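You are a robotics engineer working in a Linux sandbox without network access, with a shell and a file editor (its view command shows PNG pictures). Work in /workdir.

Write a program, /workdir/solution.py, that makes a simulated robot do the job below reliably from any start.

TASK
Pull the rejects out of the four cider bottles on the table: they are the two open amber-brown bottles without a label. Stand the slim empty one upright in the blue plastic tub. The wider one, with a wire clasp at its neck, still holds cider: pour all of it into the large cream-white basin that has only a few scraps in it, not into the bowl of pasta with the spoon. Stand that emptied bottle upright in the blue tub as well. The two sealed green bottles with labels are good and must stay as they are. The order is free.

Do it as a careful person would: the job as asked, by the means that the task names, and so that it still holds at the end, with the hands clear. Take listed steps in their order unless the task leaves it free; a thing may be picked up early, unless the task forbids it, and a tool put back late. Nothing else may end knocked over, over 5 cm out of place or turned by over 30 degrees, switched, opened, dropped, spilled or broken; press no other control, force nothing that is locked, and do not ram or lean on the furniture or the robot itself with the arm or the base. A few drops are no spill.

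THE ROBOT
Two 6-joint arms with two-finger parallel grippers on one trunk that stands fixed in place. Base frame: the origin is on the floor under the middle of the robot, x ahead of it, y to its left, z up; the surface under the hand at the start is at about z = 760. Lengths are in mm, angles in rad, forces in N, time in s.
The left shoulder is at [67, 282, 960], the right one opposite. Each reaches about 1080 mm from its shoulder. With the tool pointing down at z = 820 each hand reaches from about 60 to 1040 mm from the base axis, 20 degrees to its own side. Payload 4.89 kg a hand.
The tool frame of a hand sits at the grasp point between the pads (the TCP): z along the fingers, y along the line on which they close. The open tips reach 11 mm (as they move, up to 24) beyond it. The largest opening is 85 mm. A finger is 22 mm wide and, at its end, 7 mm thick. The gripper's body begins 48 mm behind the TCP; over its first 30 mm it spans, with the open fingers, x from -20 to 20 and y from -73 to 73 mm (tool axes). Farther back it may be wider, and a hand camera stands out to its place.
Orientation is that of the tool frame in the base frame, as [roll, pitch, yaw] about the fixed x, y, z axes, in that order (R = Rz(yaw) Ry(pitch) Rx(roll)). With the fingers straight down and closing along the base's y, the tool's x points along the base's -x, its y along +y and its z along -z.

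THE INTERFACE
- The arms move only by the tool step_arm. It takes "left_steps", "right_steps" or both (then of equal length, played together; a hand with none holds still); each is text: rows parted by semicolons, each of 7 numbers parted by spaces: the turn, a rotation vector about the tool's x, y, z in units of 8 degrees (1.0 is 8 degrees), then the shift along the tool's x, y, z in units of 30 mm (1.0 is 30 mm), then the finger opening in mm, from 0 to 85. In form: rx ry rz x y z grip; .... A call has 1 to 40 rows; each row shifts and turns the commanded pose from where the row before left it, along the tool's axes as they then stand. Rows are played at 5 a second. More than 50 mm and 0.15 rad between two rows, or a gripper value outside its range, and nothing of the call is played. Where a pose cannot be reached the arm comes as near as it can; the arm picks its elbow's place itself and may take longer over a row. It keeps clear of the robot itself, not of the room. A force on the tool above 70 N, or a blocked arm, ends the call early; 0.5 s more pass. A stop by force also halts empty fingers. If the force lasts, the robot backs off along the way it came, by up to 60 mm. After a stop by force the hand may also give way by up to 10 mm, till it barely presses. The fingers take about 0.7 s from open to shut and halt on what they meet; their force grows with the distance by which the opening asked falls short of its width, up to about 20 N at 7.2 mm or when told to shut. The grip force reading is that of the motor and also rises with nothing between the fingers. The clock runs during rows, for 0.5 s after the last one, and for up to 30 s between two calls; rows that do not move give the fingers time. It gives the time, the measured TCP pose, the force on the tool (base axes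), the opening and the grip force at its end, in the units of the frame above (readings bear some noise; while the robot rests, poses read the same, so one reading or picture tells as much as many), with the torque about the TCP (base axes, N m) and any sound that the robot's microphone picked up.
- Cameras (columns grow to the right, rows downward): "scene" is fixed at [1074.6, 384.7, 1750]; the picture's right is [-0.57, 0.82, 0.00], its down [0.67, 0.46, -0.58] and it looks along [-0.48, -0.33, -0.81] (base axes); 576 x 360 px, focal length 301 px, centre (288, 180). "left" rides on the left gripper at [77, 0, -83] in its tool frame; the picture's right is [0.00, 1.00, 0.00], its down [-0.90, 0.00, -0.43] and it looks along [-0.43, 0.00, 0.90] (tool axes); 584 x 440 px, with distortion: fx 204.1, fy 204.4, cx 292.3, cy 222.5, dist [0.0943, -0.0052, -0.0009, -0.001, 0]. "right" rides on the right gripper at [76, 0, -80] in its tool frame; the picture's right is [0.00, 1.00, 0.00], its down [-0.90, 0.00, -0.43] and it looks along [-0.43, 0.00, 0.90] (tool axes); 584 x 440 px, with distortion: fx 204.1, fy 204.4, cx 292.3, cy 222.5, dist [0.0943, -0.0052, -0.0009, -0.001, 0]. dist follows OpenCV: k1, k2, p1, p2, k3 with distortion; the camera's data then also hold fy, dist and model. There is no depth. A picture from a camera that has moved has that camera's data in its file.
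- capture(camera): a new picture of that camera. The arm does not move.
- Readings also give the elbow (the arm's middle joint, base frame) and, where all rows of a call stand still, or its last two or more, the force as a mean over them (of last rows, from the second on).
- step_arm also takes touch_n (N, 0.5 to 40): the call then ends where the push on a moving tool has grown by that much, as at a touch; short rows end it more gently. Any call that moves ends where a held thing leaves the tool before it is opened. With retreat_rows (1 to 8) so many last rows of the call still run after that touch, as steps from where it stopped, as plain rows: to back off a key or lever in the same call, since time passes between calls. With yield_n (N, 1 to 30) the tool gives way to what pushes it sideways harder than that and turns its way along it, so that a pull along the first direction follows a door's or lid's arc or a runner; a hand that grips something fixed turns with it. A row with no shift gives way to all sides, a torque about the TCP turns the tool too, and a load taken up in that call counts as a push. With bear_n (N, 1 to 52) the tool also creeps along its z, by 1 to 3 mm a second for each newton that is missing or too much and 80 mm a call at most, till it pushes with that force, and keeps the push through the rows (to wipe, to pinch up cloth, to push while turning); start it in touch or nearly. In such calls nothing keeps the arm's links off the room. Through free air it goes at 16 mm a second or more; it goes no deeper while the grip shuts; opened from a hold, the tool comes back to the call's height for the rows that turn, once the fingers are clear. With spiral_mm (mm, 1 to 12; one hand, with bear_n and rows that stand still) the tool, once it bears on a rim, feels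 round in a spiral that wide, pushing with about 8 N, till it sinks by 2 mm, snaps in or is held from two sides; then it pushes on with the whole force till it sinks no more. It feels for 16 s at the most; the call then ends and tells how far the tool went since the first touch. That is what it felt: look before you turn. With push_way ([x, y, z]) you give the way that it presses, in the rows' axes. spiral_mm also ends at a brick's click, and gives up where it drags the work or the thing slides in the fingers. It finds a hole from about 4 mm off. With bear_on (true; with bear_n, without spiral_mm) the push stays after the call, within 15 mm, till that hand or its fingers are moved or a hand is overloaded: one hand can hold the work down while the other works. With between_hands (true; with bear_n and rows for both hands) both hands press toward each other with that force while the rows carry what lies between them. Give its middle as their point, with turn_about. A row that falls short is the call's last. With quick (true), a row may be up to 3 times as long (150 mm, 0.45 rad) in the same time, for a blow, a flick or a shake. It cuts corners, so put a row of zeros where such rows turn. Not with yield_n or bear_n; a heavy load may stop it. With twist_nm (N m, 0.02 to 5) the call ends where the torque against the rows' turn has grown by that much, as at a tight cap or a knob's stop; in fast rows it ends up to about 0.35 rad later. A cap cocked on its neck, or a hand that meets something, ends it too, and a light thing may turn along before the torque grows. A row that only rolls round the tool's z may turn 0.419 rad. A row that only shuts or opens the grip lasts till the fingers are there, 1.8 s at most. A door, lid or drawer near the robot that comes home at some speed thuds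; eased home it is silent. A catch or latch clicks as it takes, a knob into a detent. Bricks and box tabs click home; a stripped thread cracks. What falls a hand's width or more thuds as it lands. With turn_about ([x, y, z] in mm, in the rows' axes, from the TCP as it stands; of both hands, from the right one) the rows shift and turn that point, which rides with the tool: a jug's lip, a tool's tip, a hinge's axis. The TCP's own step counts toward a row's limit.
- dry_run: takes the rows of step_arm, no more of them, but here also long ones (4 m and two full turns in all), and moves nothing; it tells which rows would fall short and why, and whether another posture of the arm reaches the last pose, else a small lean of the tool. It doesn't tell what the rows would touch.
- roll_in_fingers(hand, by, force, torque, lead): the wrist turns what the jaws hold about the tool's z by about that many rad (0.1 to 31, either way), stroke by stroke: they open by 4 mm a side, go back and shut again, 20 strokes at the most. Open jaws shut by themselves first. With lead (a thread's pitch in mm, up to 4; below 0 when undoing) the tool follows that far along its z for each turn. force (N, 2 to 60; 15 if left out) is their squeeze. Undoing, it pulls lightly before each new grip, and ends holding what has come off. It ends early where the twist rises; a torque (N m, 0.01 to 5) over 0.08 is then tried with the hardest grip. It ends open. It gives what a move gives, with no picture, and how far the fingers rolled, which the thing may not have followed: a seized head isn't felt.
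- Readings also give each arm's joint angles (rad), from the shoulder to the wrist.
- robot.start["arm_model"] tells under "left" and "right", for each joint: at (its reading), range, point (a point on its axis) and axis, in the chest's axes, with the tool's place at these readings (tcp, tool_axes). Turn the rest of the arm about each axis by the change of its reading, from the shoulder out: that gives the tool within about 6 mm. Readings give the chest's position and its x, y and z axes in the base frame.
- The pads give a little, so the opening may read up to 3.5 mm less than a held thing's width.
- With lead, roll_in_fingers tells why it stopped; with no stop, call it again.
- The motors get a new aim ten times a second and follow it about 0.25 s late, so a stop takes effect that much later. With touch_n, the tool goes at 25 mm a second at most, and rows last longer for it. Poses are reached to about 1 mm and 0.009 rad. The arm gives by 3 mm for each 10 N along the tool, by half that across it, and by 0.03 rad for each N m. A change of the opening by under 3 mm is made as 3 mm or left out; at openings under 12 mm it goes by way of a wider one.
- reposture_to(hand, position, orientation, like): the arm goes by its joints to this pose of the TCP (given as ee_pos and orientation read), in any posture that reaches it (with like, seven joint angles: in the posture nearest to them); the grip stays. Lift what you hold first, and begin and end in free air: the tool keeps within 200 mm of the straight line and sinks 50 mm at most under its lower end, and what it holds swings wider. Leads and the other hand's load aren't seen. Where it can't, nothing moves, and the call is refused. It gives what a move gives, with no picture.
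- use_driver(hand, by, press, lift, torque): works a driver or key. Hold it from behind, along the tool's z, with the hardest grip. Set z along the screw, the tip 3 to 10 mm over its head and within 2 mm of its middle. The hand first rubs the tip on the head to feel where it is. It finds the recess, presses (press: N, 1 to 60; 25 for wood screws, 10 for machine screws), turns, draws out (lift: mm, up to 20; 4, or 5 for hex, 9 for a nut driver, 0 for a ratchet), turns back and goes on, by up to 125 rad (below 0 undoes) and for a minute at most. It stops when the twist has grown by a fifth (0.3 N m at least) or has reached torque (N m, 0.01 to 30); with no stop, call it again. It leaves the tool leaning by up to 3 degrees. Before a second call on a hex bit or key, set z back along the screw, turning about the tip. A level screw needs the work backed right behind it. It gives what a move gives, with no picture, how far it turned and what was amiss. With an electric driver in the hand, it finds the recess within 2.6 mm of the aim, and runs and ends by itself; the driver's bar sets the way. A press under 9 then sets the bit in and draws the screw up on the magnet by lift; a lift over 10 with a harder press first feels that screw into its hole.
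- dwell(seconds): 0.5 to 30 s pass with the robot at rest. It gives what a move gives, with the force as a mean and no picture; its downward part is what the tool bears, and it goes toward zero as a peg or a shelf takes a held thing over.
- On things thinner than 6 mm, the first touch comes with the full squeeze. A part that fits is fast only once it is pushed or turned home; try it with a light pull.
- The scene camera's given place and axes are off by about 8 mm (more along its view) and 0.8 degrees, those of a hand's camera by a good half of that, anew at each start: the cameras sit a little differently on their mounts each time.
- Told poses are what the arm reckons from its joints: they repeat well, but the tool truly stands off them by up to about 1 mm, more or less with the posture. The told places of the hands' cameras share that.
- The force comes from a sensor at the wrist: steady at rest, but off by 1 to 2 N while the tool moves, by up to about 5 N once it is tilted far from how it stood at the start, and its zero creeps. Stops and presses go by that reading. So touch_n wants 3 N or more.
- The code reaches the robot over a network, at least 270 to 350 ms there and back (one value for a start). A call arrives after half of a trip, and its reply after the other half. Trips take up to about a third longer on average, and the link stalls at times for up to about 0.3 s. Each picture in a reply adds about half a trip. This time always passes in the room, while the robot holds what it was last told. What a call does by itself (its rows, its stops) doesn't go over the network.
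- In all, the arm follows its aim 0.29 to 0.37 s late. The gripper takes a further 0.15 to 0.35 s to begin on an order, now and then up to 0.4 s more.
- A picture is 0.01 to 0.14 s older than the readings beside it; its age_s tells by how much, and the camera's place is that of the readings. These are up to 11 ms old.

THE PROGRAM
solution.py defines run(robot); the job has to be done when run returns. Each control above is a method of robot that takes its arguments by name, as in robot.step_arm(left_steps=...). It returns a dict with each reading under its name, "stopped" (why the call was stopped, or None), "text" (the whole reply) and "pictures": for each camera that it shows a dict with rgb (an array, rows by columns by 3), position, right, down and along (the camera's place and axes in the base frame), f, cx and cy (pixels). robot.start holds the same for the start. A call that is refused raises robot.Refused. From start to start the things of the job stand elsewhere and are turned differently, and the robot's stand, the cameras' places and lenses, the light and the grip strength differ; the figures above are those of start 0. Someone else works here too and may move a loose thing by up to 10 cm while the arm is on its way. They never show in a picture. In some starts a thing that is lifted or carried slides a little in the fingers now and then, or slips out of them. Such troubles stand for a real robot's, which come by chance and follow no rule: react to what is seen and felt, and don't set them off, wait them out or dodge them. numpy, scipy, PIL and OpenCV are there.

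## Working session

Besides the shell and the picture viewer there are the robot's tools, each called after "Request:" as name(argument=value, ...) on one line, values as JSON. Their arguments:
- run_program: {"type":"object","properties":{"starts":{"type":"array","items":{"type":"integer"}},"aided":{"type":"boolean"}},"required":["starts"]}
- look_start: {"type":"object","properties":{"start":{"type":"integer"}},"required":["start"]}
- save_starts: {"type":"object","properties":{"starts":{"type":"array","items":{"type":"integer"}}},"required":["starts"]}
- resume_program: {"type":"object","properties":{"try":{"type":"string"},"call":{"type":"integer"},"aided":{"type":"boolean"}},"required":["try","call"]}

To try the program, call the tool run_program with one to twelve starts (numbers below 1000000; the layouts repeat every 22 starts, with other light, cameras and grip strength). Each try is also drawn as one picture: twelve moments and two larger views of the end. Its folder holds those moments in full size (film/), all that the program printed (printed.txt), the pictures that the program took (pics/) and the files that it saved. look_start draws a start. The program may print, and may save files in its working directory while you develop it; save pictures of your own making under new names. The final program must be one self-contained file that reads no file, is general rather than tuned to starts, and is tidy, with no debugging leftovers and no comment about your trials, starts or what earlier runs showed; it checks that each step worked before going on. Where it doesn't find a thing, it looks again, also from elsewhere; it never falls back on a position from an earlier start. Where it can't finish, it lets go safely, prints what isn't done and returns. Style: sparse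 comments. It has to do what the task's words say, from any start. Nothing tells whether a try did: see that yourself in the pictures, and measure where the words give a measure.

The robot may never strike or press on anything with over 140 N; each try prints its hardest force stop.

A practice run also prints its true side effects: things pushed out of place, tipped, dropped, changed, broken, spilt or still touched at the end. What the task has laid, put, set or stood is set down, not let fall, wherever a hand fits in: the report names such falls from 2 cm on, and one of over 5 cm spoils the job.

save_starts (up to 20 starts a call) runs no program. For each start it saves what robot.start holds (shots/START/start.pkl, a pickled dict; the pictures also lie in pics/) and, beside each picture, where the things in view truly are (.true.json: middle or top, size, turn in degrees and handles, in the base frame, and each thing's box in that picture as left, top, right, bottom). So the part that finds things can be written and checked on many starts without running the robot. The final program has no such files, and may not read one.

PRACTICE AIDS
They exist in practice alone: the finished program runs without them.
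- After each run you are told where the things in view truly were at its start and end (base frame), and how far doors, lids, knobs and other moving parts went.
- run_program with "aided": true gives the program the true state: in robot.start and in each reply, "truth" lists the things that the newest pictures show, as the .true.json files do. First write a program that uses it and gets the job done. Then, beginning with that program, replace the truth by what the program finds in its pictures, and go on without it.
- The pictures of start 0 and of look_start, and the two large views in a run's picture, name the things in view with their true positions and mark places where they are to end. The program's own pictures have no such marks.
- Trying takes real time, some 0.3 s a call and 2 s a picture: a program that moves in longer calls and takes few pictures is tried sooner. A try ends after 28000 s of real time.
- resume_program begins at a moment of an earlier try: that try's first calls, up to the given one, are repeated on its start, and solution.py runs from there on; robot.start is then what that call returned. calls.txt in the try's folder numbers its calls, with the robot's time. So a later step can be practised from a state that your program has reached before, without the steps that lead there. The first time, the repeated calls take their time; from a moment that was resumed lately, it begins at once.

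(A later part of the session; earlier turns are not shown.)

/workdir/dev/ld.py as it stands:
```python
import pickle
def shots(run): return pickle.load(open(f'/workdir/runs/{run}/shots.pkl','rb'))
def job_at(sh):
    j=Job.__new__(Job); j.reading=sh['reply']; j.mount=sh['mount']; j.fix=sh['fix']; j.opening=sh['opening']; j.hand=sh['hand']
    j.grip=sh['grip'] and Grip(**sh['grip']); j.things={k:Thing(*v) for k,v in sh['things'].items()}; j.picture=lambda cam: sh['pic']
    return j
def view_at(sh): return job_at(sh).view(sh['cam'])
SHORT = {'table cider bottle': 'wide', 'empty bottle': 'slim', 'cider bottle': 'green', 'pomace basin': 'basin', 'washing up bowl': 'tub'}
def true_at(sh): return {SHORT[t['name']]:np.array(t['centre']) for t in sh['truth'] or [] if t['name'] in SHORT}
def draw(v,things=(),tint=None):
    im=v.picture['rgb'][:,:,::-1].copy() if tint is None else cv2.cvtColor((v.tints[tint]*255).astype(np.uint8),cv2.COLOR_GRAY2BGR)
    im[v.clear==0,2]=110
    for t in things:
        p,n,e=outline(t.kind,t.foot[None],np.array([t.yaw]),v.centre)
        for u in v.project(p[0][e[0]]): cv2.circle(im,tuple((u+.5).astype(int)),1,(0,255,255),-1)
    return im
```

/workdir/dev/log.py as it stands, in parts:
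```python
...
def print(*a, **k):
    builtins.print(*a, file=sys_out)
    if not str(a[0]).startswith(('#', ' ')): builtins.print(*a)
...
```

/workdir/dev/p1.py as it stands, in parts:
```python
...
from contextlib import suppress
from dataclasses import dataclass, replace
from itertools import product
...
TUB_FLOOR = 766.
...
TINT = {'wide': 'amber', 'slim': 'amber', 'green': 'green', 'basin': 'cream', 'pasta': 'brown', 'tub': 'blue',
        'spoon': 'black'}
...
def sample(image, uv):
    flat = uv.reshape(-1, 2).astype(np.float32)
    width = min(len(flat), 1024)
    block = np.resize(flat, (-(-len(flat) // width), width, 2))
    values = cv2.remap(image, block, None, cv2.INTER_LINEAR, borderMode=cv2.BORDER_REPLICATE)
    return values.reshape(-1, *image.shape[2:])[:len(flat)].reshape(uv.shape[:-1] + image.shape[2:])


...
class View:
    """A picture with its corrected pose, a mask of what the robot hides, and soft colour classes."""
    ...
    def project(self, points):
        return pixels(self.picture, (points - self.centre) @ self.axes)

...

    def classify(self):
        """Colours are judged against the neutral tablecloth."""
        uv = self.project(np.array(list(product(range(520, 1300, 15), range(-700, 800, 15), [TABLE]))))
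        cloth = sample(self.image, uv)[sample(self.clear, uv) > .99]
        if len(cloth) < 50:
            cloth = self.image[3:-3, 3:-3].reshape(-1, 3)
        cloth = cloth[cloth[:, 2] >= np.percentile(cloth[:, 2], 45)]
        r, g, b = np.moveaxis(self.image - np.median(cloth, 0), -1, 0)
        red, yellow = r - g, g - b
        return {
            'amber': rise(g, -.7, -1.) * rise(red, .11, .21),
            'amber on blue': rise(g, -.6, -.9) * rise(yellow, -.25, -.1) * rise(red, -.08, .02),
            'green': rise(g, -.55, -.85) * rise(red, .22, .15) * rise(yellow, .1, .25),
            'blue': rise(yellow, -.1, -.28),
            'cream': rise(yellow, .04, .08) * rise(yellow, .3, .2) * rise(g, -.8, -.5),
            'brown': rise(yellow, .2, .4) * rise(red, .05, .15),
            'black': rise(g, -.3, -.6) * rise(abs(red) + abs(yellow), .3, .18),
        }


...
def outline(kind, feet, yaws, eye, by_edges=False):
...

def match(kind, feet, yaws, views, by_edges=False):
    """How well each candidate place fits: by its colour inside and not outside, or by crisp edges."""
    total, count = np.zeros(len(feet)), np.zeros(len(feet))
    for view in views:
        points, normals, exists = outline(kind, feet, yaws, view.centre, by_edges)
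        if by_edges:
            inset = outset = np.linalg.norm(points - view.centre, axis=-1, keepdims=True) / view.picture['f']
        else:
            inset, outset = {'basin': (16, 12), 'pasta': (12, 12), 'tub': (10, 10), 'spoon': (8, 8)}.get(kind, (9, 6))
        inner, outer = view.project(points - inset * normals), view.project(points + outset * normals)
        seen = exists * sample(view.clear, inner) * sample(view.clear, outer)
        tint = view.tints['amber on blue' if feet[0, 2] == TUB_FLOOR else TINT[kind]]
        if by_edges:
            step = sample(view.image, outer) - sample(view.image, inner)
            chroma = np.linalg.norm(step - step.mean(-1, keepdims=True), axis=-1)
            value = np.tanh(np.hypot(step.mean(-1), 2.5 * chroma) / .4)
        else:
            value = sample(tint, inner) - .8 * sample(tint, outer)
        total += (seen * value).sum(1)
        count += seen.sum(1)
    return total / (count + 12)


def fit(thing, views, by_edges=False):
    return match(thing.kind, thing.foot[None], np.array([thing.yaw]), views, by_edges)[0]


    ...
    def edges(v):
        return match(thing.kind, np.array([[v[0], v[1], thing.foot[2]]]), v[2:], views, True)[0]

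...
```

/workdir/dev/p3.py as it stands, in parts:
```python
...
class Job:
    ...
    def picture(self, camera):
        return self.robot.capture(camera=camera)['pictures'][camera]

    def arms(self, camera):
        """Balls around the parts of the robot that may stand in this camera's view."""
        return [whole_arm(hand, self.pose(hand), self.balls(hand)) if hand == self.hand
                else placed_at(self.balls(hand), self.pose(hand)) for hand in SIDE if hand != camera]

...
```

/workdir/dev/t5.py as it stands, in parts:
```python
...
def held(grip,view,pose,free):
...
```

View /workdir/pics/z.png

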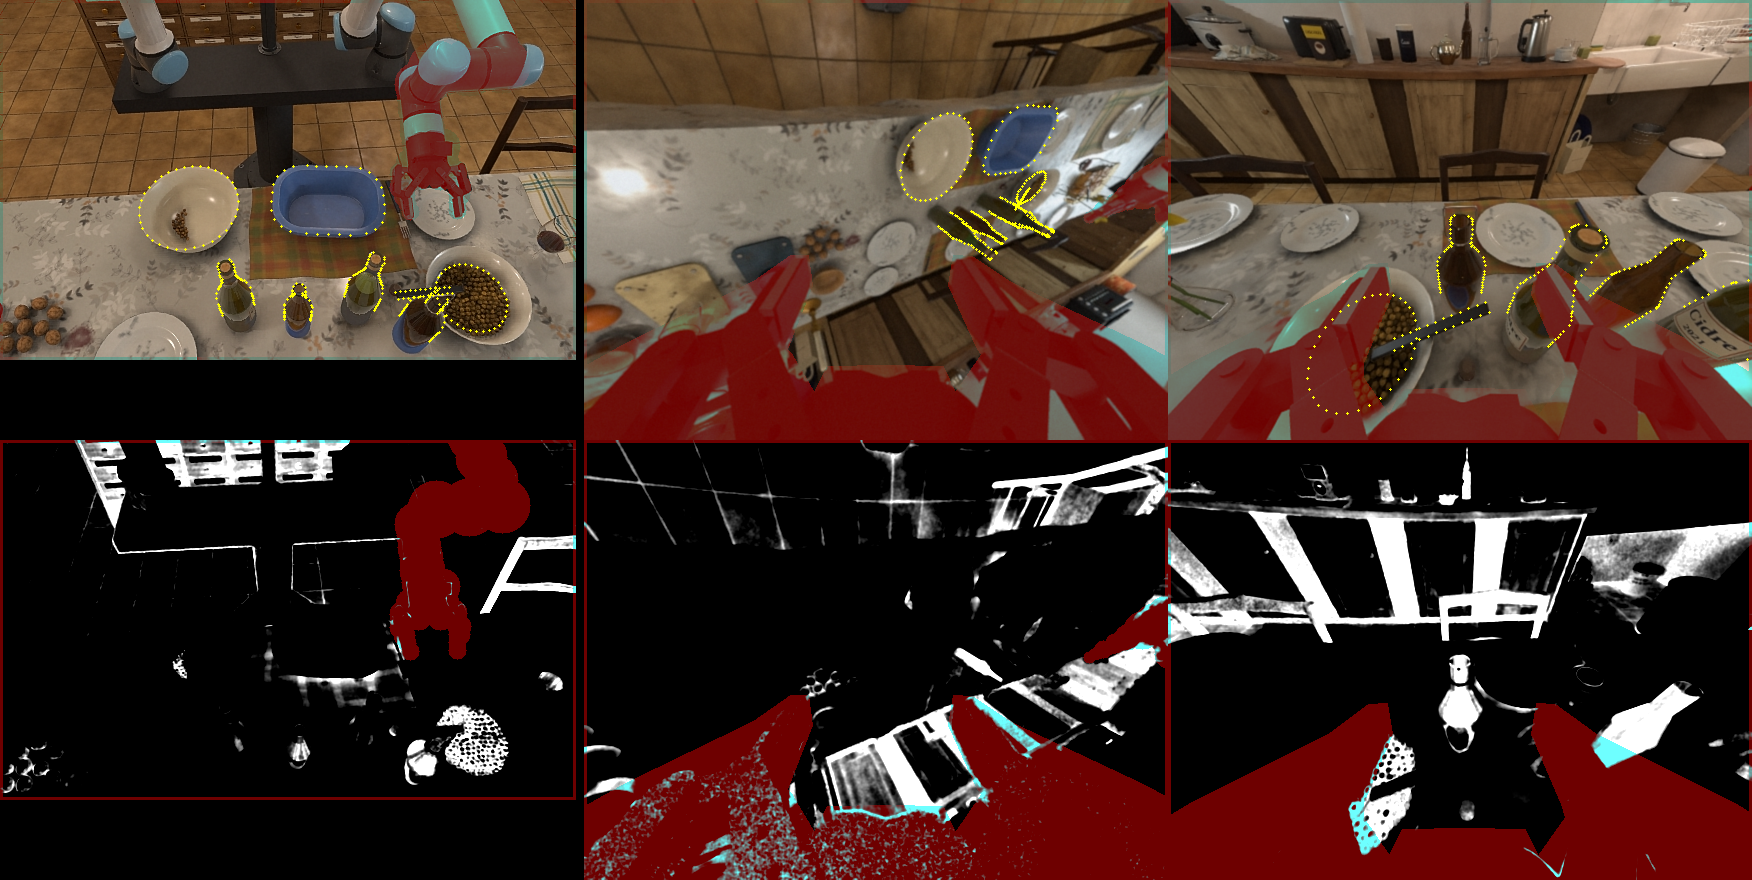

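```bash
cd /workdir/dev; python3 - <<'E'
s=open('p1.py').read()
a=s.index("def match("); b=s.index("def fit(")
s=s[:a]+'''def probes(kind, feet, yaws, view, by_edges=False):
    """Pixels just inside and just outside each candidate's outline, and how far both are in sight."""
    points, normals, exists = outline(kind, feet, yaws, view.centre, by_edges)
    if by_edges:
        inset = outset = np.linalg.norm(points - view.centre, axis=-1, keepdims=True) / view.picture['f']
    else:
        inset, outset = {'basin': (16, 12), 'pasta': (12, 12), 'tub': (10, 10), 'spoon': (8, 8)}.get(kind, (9, 6))
    inner, outer = view.project(points - inset * normals), view.project(points + outset * normals)
    return inner, outer, exists * sample(view.clear, inner) * sample(view.clear, outer)


def match(kind, feet, yaws, views, by_edges=False):
    """How well each candidate place fits: by its colour inside and not outside, or by crisp edges."""
    total, count = np.zeros(len(feet)), np.zeros(len(feet))
    for view in views:
        inner, outer, seen = probes(kind, feet, yaws, view, by_edges)
        if by_edges:
            step = sample(view.image, outer) - sample(view.image, inner)
            chroma = np.linalg.norm(step - step.mean(-1, keepdims=True), axis=-1)
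            value = np.tanh(np.hypot(step.mean(-1), 2.5 * chroma) / .4)
        else:
            tint = view.tints['amber on blue' if feet[0, 2] == TUB_FLOOR else TINT[kind]]
            value = sample(tint, inner) - .8 * sample(tint, outer)
        total += (seen * value).sum(1)
        count += seen.sum(1)
    return total / (count + 12)


def sameness(thing, pairs):
    """Near 1 if the contrast along a thing's outline is as it was, given later and earlier views from fixed places."""
    common = whole = 1.
    for pair in pairs:
        steps, both_seen = [], 1.
        for view in pair:
            inner, outer, seen = probes(thing.kind, thing.foot[None], np.array([thing.yaw]), view)
            steps.append(np.tanh(2 * (sample(view.image, outer) - sample(view.image, inner))))
            both_seen = both_seen * seen[..., None]
        common += 2 * (both_seen * steps[0] * steps[1]).sum()
        whole += (both_seen * (steps[0] ** 2 + steps[1] ** 2)).sum()
    return common / whole


'''+s[b:]
s=s.replace('''    def classify(self):''','''    def patched(self, earlier):
        """This view with what the robot hides filled in from an earlier one from the same place."""
        view = copy(self)
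        view.image = np.where(self.clear[..., None] > 0, self.image, earlier.image)
        view.clear = np.maximum(self.clear, earlier.clear)
        return view

    def classify(self):''')
s=s.replace("from dataclasses import","from copy import copy\nfrom dataclasses import")
open('p1.py','w').write(s)
E
cat > t8.py <<'E'
exec(open('p1.py').read()+open('p2.py').read()+open('p3.py').read()+open('ld.py').read())
import glob
cv2.setNumThreads(0)
def f(r):
    S=shots(r); j=job_at(S[5]); T=dict(j.things); rng=np.random.default_rng(0)
    before={'scene':View(S[4]['pic'],j.fix['scene'],hidden_by=job_at({**S[4],'fix':j.fix}).arms('scene')),'right':View(S[1]['pic'],j.fix['right'],j.mount['right'])}
    low={k:1 for k in T}; gone={}; held=set()
    for i in range(5,len(S)-1):
        if S[i]['cam']!='scene' or S[i]['hand']!='left' : continue
        V={'scene':view_at(S[i]),'right':view_at(S[i+1])}; pairs=[(V[c],before[c]) for c in V]
        g=S[i]['grip']; 
        for k,t in T.items():
            x=sameness(t,pairs)
            if g and g['kind']==k and k not in held: held.add(k); gone[k]=x
            elif k not in held: low[k]=min(low[k],x)
        before={c:V[c].patched(before[c]) for c in V}
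    return r[:3]+r[9:]+' low '+' '.join(f'{k[:2]} {v:.2f}' for k,v in low.items())+' | gone '+' '.join(f'{k[:2]} {v:.2f}' for k,v in gone.items())
from multiprocessing import Pool
with Pool(2) as P:
    for o in P.imap(f,[r.split('/')[-2] for r in sorted(glob.glob('/workdir/runs/01[1-3]*/shots.pkl'))]): print(o)
E
python3 t8.py
```

```text
01110 low ba 0.88 pa 0.79 tu 0.90 sp 0.98 gr 0.87 gr 0.76 sl 0.88 wi 1.00 | gone wi 0.22 sl 0.26
01112 low ba 0.87 pa 0.79 tu 0.73 sp 0.70 gr 0.68 gr 1.00 sl 1.00 wi 0.94 | gone wi 0.39 sl -0.03
01114 low ba 0.93 pa 0.89 tu 0.91 sp 0.94 gr 0.94 gr 0.80 sl 1.00 wi 0.99 | gone wi 0.15 sl 0.39
01116 low ba 0.79 pa 0.91 tu 0.87 sp 0.86 gr 0.86 gr 0.74 sl 1.00 wi 0.99 | gone wi 0.01 sl -0.05
01119 low ba 0.93 pa 0.90 tu 0.87 sp 0.14 gr 0.70 gr 0.95 sl 0.99 wi 0.97 | gone wi 0.29 sl 0.08
0119 low ba 0.91 pa 0.98 tu 0.90 sp 0.85 gr 0.82 gr 0.91 sl 1.00 wi 1.00 | gone wi 0.39 sl 0.00
0120 low ba 0.91 pa 0.99 tu 0.90 sp 0.98 gr 0.76 gr 0.99 sl 0.99 wi 0.99 | gone wi 0.11 sl 0.57
01216 low ba 0.79 pa 0.91 tu 0.81 sp 0.91 gr 0.77 gr 0.86 sl 1.00 wi 0.99 | gone wi -0.03 sl 0.02
0122 low ba 0.76 pa 0.69 tu 0.93 sp 0.81 gr 0.75 gr 0.76 sl 1.00 wi 0.99 | gone wi 0.06 sl -0.15
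0123 low ba 0.85 pa 0.88 tu 0.91 sp 0.80 gr 0.85 gr 0.97 sl 1.00 wi 0.99 | gone wi 0.38 sl 0.09
0124 low ba 0.93 pa 0.76 tu 0.77 sp 0.96 gr 0.85 gr 0.90 sl 0.99 wi 1.00 | gone wi 0.48 sl -0.51
0125 low ba 0.93 pa 0.86 tu 0.89 sp 0.94 gr 0.70 gr 0.83 sl 0.99 wi 0.98 | gone wi 0.28 sl 0.37
01311 low ba 0.94 pa 0.56 tu 0.78 sp 0.88 gr 0.66 gr 0.86 sl 0.99 wi 0.99 | gone wi 0.23 sl -0.12
01315 low ba 0.95 pa 0.80 tu 0.91 sp 0.87 gr 0.90 gr 0.78 sl 1.00 wi 1.00 | gone wi 0.13 sl 0.13
01317 low ba 0.84 pa 0.72 tu 0.91 sp 0.78 gr 0.73 gr 0.78 sl 0.95 wi 0.97 | gone wi -0.03 sl -0.23
01318 low ba 0.80 pa 0.81 tu 0.92 sp 0.98 gr 0.85 gr 1.00 sl 1.00 wi 1.00 | gone wi 0.73 sl 0.12
01320 low ba 0.98 pa 1.00 tu 0.96 sp 0.94 gr 0.90 gr 0.99 sl 0.99 wi 0.98 | gone 
01321 low ba 0.95 pa 0.82 tu 0.92 sp 0.89 gr 0.98 gr 0.83 sl 1.00 wi 1.00 | gone wi 0.60 sl 0.06
01324 low ba 0.95 pa 0.87 tu 0.89 sp 0.79 gr 0.49 gr 0.99 sl 1.00 wi 0.99 | gone wi 0.14 sl 0.08
0137 low ba 0.95 pa 0.72 tu 0.94 sp 0.87 gr 0.99 gr 0.78 sl 0.99 wi 1.00 | gone wi 0.36 sl 0.05
0138 low ba 0.92 pa 0.97 tu 0.89 sp 0.95 gr 0.69 gr 0.98 sl 0.99 wi 1.00 | gone wi 0.16 sl 0.12
```

```bash
cd /workdir; ls; ls dev; wc -l dev/p1.py dev/p2.py dev/p3.py; cat dev/build.sh; cat dev/p1.py
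```

```text
__pycache__
dev
pics
runs
shots
show.py
solution.py
start0
build.sh
cal_test.py
core0.py
data.pkl
e1.py
e2.py
e3.py
fing.py
found.pkl
fx.pkl
ld.py
lg.sh
load.py
log.py
p1.py
p2.py
p3.py
plan.txt
prof.py
prof2.py
sheet.py
t1.py
t2.py
t3.py
t4.py
t5.py
t6.py
t7.py
t8.py
t_all.py
t_col.py
t_det.py
t_mount.py
t_mount2.py
t_pasta.py
t_pasta2.py
t_plan.py
t_sheet.py
  412 dev/p1.py
  255 dev/p2.py
  372 dev/p3.py
 1039 total
#!/bin/sh
cd /workdir/dev
if [ "$1" = final ]; then cat p1.py p2.py p3.py > ../solution.py; else cat p1.py p2.py p3.py log.py > ../solution.py; fi
python3 -m py_compile ../solution.py && wc -l ../solution.py
"""Pour out the clasp bottle and stand both amber bottles in the tub. Lengths in mm, angles in degrees."""
from contextlib import suppress
from copy import copy
from dataclasses import dataclass, replace
from itertools import product

import cv2
import numpy as np
from scipy.optimize import minimize
from scipy.spatial.distance import cdist
from scipy.spatial.transform import Rotation

TABLE = 760.
TABLE_MIDDLE = np.array([860., 0., TABLE])
TABLE_HALF = (400, 660)
TUB_FLOOR = 766.
TUB_RIM = 852.
TUB_HALF = np.array([150., 110.])
TUB_CORNER = 82.
OPEN = 85.
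UP = np.array([0., 0., 1.])
SIDE = {'left': 1, 'right': -1}
OTHER = {'left': 'right', 'right': 'left'}
JOINTS = np.array([(-3., -1.6, -1., .05, -1.1, -2.9, -2.98), (3., 1.9, 1., 2.8, 2.5, -.3, 2.98)])
READY = (560, 280, 1250, 0, 45)
LOOKOUTS = ((610, 0, 1200, 8, 38), (700, 430, 1240, 20, 35), (660, 140, 1230, -15, 30))
POST = (520, 640, 1280, 25, 10)
LIFT = 100.
SLIDE = 30.
FULL_TILT = 140.
ATTEMPTS = 16
GRIPS = {
    'wide': dict(opening=OPEN, width=80., short=2., clear=980., pitches=range(0, 21, 5), heights=range(122, 153, 6)),
    'slim': dict(opening=56., width=26., short=4., clear=1040., pitches=range(0, 61, 10), heights=[206]),
}

# Outlines of the round things as (height, radius), and the spoon's handle as (height, distance from its bowl's axis).
SHAPES = {
    'wide': np.array([(0, 40), (150, 40), (195, 15), (250, 15)], float),
    'slim': np.array([(0, 30), (134, 30), (190, 13), (238, 13)], float),
    'green': np.array([(0, 38), (148, 38), (225, 15.5), (296, 14.5)], float),
    'basin': np.array([(101, 130)], float),
    'pasta': np.array([(34, 85), (77, 120)], float),
    'spoon': np.array([(53, 50), (116, 204)], float),
}
BOTTLES = ('wide', 'slim', 'green')
TINT = {'wide': 'amber', 'slim': 'amber', 'green': 'green', 'basin': 'cream', 'pasta': 'brown', 'tub': 'blue',
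        'spoon': 'black'}
SURE = {'wide': .3, 'slim': .42, 'green': .27, 'basin': .4, 'pasta': .4, 'tub': .55, 'spoon': .2}


@dataclass
class Thing:
    kind: str
    foot: np.ndarray
    yaw: float = 0.
    score: float = 0.


# ---------------------------------------------------------------- geometry

def unit(v):
    return v / np.maximum(np.linalg.norm(v, axis=-1, keepdims=True), 1e-9)


def heading(deg):
    a = np.radians(deg)
    return np.stack([np.cos(a), np.sin(a), np.zeros_like(a)], -1)


def bearing(v):
    return float(np.degrees(np.arctan2(v[1], v[0])))


def apart(a, b):
    return float(np.hypot(*(a - b)[:2]))


def rise(x, low, high):
    return np.clip((x - low) / (high - low), 0, 1)


def turn(axis, deg):
    return Rotation.from_rotvec(np.multiply.outer(np.radians(deg), axis)).as_matrix()


def aim(yaw, pitch):
    """Tool frame that points along yaw and down by pitch, with its camera on top."""
    y = heading(yaw - 90.)
    z = turn(y, -pitch) @ heading(yaw)
    return np.column_stack([np.cross(y, z), y, z])


def tool_pose(reading, hand):
    return (np.array(reading[hand + '_ee_pos'], float),
            Rotation.from_euler('xyz', reading[hand + '_orientation']).as_matrix())


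def climb(score, x, step):
    options = dict(initial_simplex=np.vstack([x, x + np.diag(step)]), xatol=.03, fatol=1e-4)
    return minimize(lambda v: -score(v), x, method='Nelder-Mead', options=options).x


def span(half, step):
    return np.arange(-(half // step), half // step + .5) * step


# ---------------------------------------------------------------- cameras

def camera_pose(picture):
    axes = np.column_stack([picture['right'], picture['down'], picture['along']])
    return np.array(picture['position'], float), Rotation.from_matrix(axes).as_matrix()


def corrected(pose, fix):
    """A camera pose shifted along its own axes by fix[:3] and rolled by fix[3]."""
    return pose[0] + pose[1] @ fix[:3], pose[1] @ turn(UP, fix[3])


def pixels(picture, q):
    """Pixel positions of points given in the camera's axes."""
    k1, k2, p1, p2, k3 = picture.get('dist', np.zeros(5))
    depth = np.maximum(q[..., 2], 1.)
    x, y = np.clip(q[..., 0] / depth, -2, 2), np.clip(q[..., 1] / depth, -2, 2)
    s = x * x + y * y
    k = 1 + s * (k1 + s * (k2 + s * k3))
    u = picture['f'] * (x * k + 2 * p1 * x * y + p2 * (s + 2 * x * x)) + picture['cx']
    v = picture.get('fy', picture['f']) * (y * k + p1 * (s + 2 * y * y) + 2 * p2 * x * y) + picture['cy']
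    return np.stack([u, v], -1) - .5


def sample(image, uv):
    flat = uv.reshape(-1, 2).astype(np.float32)
    width = min(len(flat), 1024)
    block = np.resize(flat, (-(-len(flat) // width), width, 2))
    values = cv2.remap(image, block, None, cv2.INTER_LINEAR, borderMode=cv2.BORDER_REPLICATE)
    return values.reshape(-1, *image.shape[2:])[:len(flat)].reshape(uv.shape[:-1] + image.shape[2:])


def log_image(picture, blur):
    return np.log(cv2.GaussianBlur(picture['rgb'].astype(np.float32), (0, 0), blur) + 12)


def gripper_edges():
    """Points on the outline of the open pads and the palm in tool axes, a step outward, and a weight."""
    edges = []
    for s in (1, -1):
        y = s * OPEN / 2
        edges += [((-9.8, y, z), (0, -s, 0), 1.) for z in np.linspace(-23, 8, 12)]
        edges += [((x, y, 11), (0, -s, 0), 1.) for x in np.linspace(-7, 7, 8)]
        edges += [((9.6, y + s * d, 11), (1, 0, 0), 2.) for d in np.linspace(1.5, 5.5, 4)]
        edges += [((11.7, s * d, -48), (1, 0, 0), 1.) for d in np.linspace(8.5, 14, 5)]
        edges += [((9.5, s * 15.6, -48), (0, s, 0), 2.)]
    return [np.array(column, float) for column in zip(*edges)]


def told_mount(reading, hand):
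    p, R = tool_pose(reading, hand)
    c, C = camera_pose(reading['pictures'][hand])
    return R.T @ (c - p), R.T @ C


def calibrate_mount(mount, pictures):
    """The correction that lays the gripper's known outline over its own camera's pictures."""
    points, outward, weight = gripper_edges()

    def overlap(fixes, images, gap):
        c, C = map(np.array, zip(*[corrected(mount, fix) for fix in fixes]))
        inner, outer = (pixels(pictures[0], (points + s * gap * outward - c[:, None]) @ C) for s in (-1, 1))
        steps = [np.tanh((sample(image, outer) - sample(image, inner)) / .5) for image in images]
        return np.mean(steps, 0) @ weight / weight.sum()

    soft, sharp = ([log_image(p, blur).max(-1) for p in pictures] for blur in (1.5, .8))
    grid = np.array(list(product(span(12, 1.2), span(12, 1.2), span(20, 2), [0.])))
    fix = grid[np.argmax(overlap(grid, soft, 1.2))]
    for images, gap in ((soft, 1.), (sharp, .45)):
        fix = climb(lambda v: overlap([v], images, gap)[0], fix, [gap, gap, 2 * gap, .5])
    return fix


class View:
    """A picture with its corrected pose, a mask of what the robot hides, and soft colour classes."""

    def __init__(self, picture, fix, mount=None, opening=OPEN, hidden_by=()):
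        self.picture = picture
        self.centre, self.axes = corrected(camera_pose(picture), fix)
        self.image = log_image(picture, .8)
        self.clear = np.zeros(self.image.shape[:2], np.float32)
        self.clear[3:-3, 3:-3] = 1
        if mount is not None:
            self.mask_gripper(corrected(mount, fix), opening)
        for balls in hidden_by:
            self.mask_balls(balls)
        self.tints = self.classify()

    def project(self, points):
        return pixels(self.picture, (points - self.centre) @ self.axes)

    def mask_gripper(self, mount, opening):
        y, tip = opening / 2, 12 + min(.25 * (OPEN - opening), 13)
        half = np.array([(14, 0, -48), (14, 17, -48), (2, 22, -48), (20, y - 16, -48), (-11, y - 1, tip - 38),
                         (-11, y - 1, tip), (11, y - 1, tip), (11, y + 9, tip), (14, y + 15, tip - 24),
                         (14, y + 38, tip - 50), (14, 95, -62), (0, 95, -80), (0, 0, -80)])
        for s in (1, -1):
            corners = pixels(self.picture, (half * (1, s, 1) - mount[0]) @ mount[1])
            cv2.fillPoly(self.clear, [corners.round().astype(np.int32)], 0)

    def mask_balls(self, balls):
        for q, r in zip((balls[:, :3] - self.centre) @ self.axes, balls[:, 3]):
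            if q[2] > 80 and np.hypot(q[0], q[1]) < 1.8 * q[2]:
                middle, edge = pixels(self.picture, np.array([q, q + (r + 6) * unit(q * (1, 1, 0))]))
                cv2.circle(self.clear, (int(middle[0]), int(middle[1])), int(np.linalg.norm(edge - middle)), 0, -1)

    def patched(self, earlier):
        """This view with what the robot hides filled in from an earlier one from the same place."""
        view = copy(self)
        view.image = np.where(self.clear[..., None] > 0, self.image, earlier.image)
        view.clear = np.maximum(self.clear, earlier.clear)
        return view

    def classify(self):
        """Colours are judged against the neutral tablecloth."""
        uv = self.project(np.array(list(product(range(520, 1300, 15), range(-700, 800, 15), [TABLE]))))
        cloth = sample(self.image, uv)[sample(self.clear, uv) > .99]
        if len(cloth) < 50:
            cloth = self.image[3:-3, 3:-3].reshape(-1, 3)
        cloth = cloth[cloth[:, 2] >= np.percentile(cloth[:, 2], 45)]
        r, g, b = np.moveaxis(self.image - np.median(cloth, 0), -1, 0)
        red, yellow = r - g, g - b
        return {
            'amber': rise(g, -.7, -1.) * rise(red, .11, .21),
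            'amber on blue': rise(g, -.6, -.9) * rise(yellow, -.25, -.1) * rise(red, -.08, .02),
            'green': rise(g, -.55, -.85) * rise(red, .22, .15) * rise(yellow, .1, .25),
            'blue': rise(yellow, -.1, -.28),
            'cream': rise(yellow, .04, .08) * rise(yellow, .3, .2) * rise(g, -.8, -.5),
            'brown': rise(yellow, .2, .4) * rise(red, .05, .15),
            'black': rise(g, -.3, -.6) * rise(abs(red) + abs(yellow), .3, .18),
        }


# ---------------------------------------------------------------- finding things

def bottle_outline(kind, feet, eye, by_edges):
    """Points on a standing bottle's outline as seen from the eye, their normals, and which of them exist."""
    shape = SHAPES[kind]
    height = np.linspace(shape[1, 0] * .45, shape[-1, 0] - 4, 20)
    lean = np.arctan((np.interp(height - 1, *shape.T) - np.interp(height + 1, *shape.T)) / 2)
    height, lean = np.r_[height, np.full(3, shape[1, 0])], np.r_[lean, np.radians([6, 13, 20])]
    if not by_edges:
        height, lean = np.r_[height, np.full(7, shape[-1, 0])], np.r_[lean, np.radians(np.linspace(10, 70, 7))]
    radius = np.interp(height, *shape.T) * (.98 if by_edges else 1)
    to_eye = eye - feet[:, None]
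    cosine = (radius - np.tan(lean) * (to_eye[..., 2] - height)) / np.hypot(to_eye[..., 0], to_eye[..., 1]).clip(1)
    if by_edges:
        # The dark ring of the mouth tells the distance best.
        height, radius = (np.r_[v, np.full(16, top)] for v, top in zip((height, radius), shape[-1]))
        lean = np.r_[lean, np.zeros(16)]
        cosine = np.c_[cosine, np.tile(np.cos(np.radians(np.linspace(10, 174, 16))), (len(feet), 1))]
    angle = np.degrees(np.arccos(cosine.clip(-1, 1)))
    facing = np.degrees(np.arctan2(to_eye[..., 1], to_eye[..., 0]))
    out = heading(np.hstack([facing + angle, facing - angle]))
    height, lean, radius = (np.tile(v, 2)[:, None] for v in (height, lean, radius))
    return (feet[:, None] + radius * out + height * UP, np.cos(lean) * out + np.sin(lean) * UP,
            np.tile(abs(cosine) < 1, 2))


def outline(kind, feet, yaws, eye, by_edges=False):
    if kind in BOTTLES:
        return bottle_outline(kind, feet, eye, by_edges)
    if kind == 'tub':
        angles = np.r_[np.arange(10., 360, 20), np.repeat([90., 270.], 5), 0, 0, 180, 180]
        normals = heading(angles)
        centres = np.sign(normals.round(6))[:, :2] * (TUB_HALF - TUB_CORNER)
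        centres[18:28, 0], centres[28:, 1] = np.tile(span(56, 28), 2), [-14, 14, -14, 14]
        points = np.c_[centres, np.full(len(angles), TUB_RIM - TABLE - 3)] + TUB_CORNER * normals
    elif kind == 'spoon':
        along = np.tile(np.linspace(*SHAPES['spoon'], 12), (2, 1))
        normals = heading(np.repeat([90., -90.], 12))
        points = np.outer(along[:, 0], UP) + np.outer(along[:, 1], heading(0.)) + 8 * normals
    else:
        height, radius = SHAPES[kind][0 if kind == 'pasta' else -1]
        normals = heading(np.arange(0., 360, 10))
        points = height * UP + (radius - 1) * normals
    spin = turn(UP, -yaws)
    return feet[:, None] + points @ spin, normals @ spin, np.ones((len(feet), len(points)), bool)


def probes(kind, feet, yaws, view, by_edges=False):
    """Pixels just inside and just outside each candidate's outline, and how far both are in sight."""
    points, normals, exists = outline(kind, feet, yaws, view.centre, by_edges)
    if by_edges:
        inset = outset = np.linalg.norm(points - view.centre, axis=-1, keepdims=True) / view.picture['f']
    else:
        inset, outset = {'basin': (16, 12), 'pasta': (12, 12), 'tub': (10, 10), 'spoon': (8, 8)}.get(kind, (9, 6))
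    inner, outer = view.project(points - inset * normals), view.project(points + outset * normals)
    return inner, outer, exists * sample(view.clear, inner) * sample(view.clear, outer)


def match(kind, feet, yaws, views, by_edges=False):
    """How well each candidate place fits: by its colour inside and not outside, or by crisp edges."""
    total, count = np.zeros(len(feet)), np.zeros(len(feet))
    for view in views:
        inner, outer, seen = probes(kind, feet, yaws, view, by_edges)
        if by_edges:
            step = sample(view.image, outer) - sample(view.image, inner)
            chroma = np.linalg.norm(step - step.mean(-1, keepdims=True), axis=-1)
            value = np.tanh(np.hypot(step.mean(-1), 2.5 * chroma) / .4)
        else:
            tint = view.tints['amber on blue' if feet[0, 2] == TUB_FLOOR else TINT[kind]]
            value = sample(tint, inner) - .8 * sample(tint, outer)
        total += (seen * value).sum(1)
        count += seen.sum(1)
    return total / (count + 12)


def sameness(thing, pairs):
    """Near 1 if the contrast along a thing's outline is as it was, given later and earlier views from fixed places."""
    common = whole = 1.
    for pair in pairs:
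        steps, both_seen = [], 1.
        for view in pair:
            inner, outer, seen = probes(thing.kind, thing.foot[None], np.array([thing.yaw]), view)
            steps.append(np.tanh(2 * (sample(view.image, outer) - sample(view.image, inner))))
            both_seen = both_seen * seen[..., None]
        common += 2 * (both_seen * steps[0] * steps[1]).sum()
        whole += (both_seen * (steps[0] ** 2 + steps[1] ** 2)).sum()
    return common / whole


def fit(thing, views, by_edges=False):
    return match(thing.kind, thing.foot[None], np.array([thing.yaw]), views, by_edges)[0]


def best_of(kind, views, feet, yaws, by_edges=False):
    chunks = range(0, len(feet), 4000)
    scores = np.concatenate([match(kind, feet[i:i + 4000], yaws[i:i + 4000], views, by_edges) for i in chunks])
    best = np.argmax(scores)
    return Thing(kind, feet[best], float(yaws[best]), float(scores[best]))


def candidates(middle, half, step, yaws=(0.,)):
    half = np.broadcast_to(half, 2)
    grid = np.stack(np.meshgrid(span(half[0], step), span(half[1], step), [0.], yaws), -1).reshape(-1, 4)
    return middle + grid[:, :3], grid[:, 3]


def refine(thing, views, within=7.):
    """Settle a roughly found thing on its edges; its score stays that of the colours."""
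    turns = thing.kind == 'tub'
    yaws = thing.yaw + (span(4, 1) if turns else np.zeros(1))
    rough = best_of(thing.kind, views, *candidates(thing.foot, within, 1.4 if turns else .7, yaws), by_edges=True)

    def edges(v):
        return match(thing.kind, np.array([[v[0], v[1], thing.foot[2]]]), v[2:], views, True)[0]

    x, y, yaw = climb(edges, np.r_[rough.foot[:2], rough.yaw], [.5, .5, .5 * turns])
    return replace(thing, foot=np.array([x, y, thing.foot[2]]), yaw=float(yaw))


def find(kind, views, middle, half, avoid=(), yaws=None):
    """The best place for a thing of this kind within a box, apart from the things to avoid."""
    step = 6. if kind in BOTTLES else 12.
    if yaws is None:
        yaws = np.arange(0., 180, 15) if kind == 'tub' else np.zeros(1)
    feet, turned = candidates(middle, half, step, yaws)
    free = np.ones(len(feet), bool)
    for other in avoid:
        free &= np.hypot(*(feet - other.foot)[:, :2].T) > 58
    rough = best_of(kind, views, feet[free], turned[free])
    yaws = rough.yaw + (span(10, 2.5) if kind == 'tub' else np.zeros(1))
    return refine(best_of(kind, views, *candidates(rough.foot, step, step / 4, yaws)), views)


def is_there(bottle, view):
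    """In a close view: the bottle's outline is crisp and the glass within it amber."""
    uv = view.project(bottle.foot + np.outer(np.linspace(110, 225, 24), UP))
    seen = sample(view.clear, uv)
    return (seen * sample(view.tints['amber'], uv)).sum() > .4 * seen.sum() and fit(bottle, [view], True) > .3


def find_spoon(bowl, views):
    yaws, aside = np.array(list(product(np.arange(0., 360, 1), span(36, 3)))).T
    return best_of('spoon', views, bowl.foot + aside[:, None] * heading(yaws + 90), yaws)


def find_all(views):
    middle, half = TABLE_MIDDLE, TABLE_HALF
    things = {kind: find(kind, views, middle, half) for kind in ('basin', 'pasta', 'tub')}
    things['spoon'] = find_spoon(things['pasta'], views)
    greens = []
    for name in ('green 1', 'green 2'):
        things[name] = find('green', views, middle, half, greens)
        greens.append(things[name])
    # The slim outline fits only the slim bottle well, while the wide one covers both.
    things['slim'] = find('slim', views, middle, half, greens)
    things['wide'] = find('wide', views, middle, half, greens + [things['slim']])
    return things


def calibrate_scene(picture, things, hidden_by):
    """The correction that lays the things found by the hands over the scene camera's picture."""
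    view = View(picture, np.zeros(4), hidden_by=hidden_by)

    def overlap(fix, by_edges):
        view.centre, view.axes = corrected(camera_pose(picture), fix)
        return sum(fit(thing, [view], by_edges) for thing in things)

    fix = max((np.array([x, y, 0, 0]) for x, y in product(span(48, 8), span(48, 8))), key=lambda v: overlap(v, False))
    for by_edges in (False, True):
        fix = climb(lambda v: overlap(v, by_edges) - (v[2] / 80) ** 2 - (v[3] / 8) ** 2, fix, [3, 3, 6, .4])
    return fix
```

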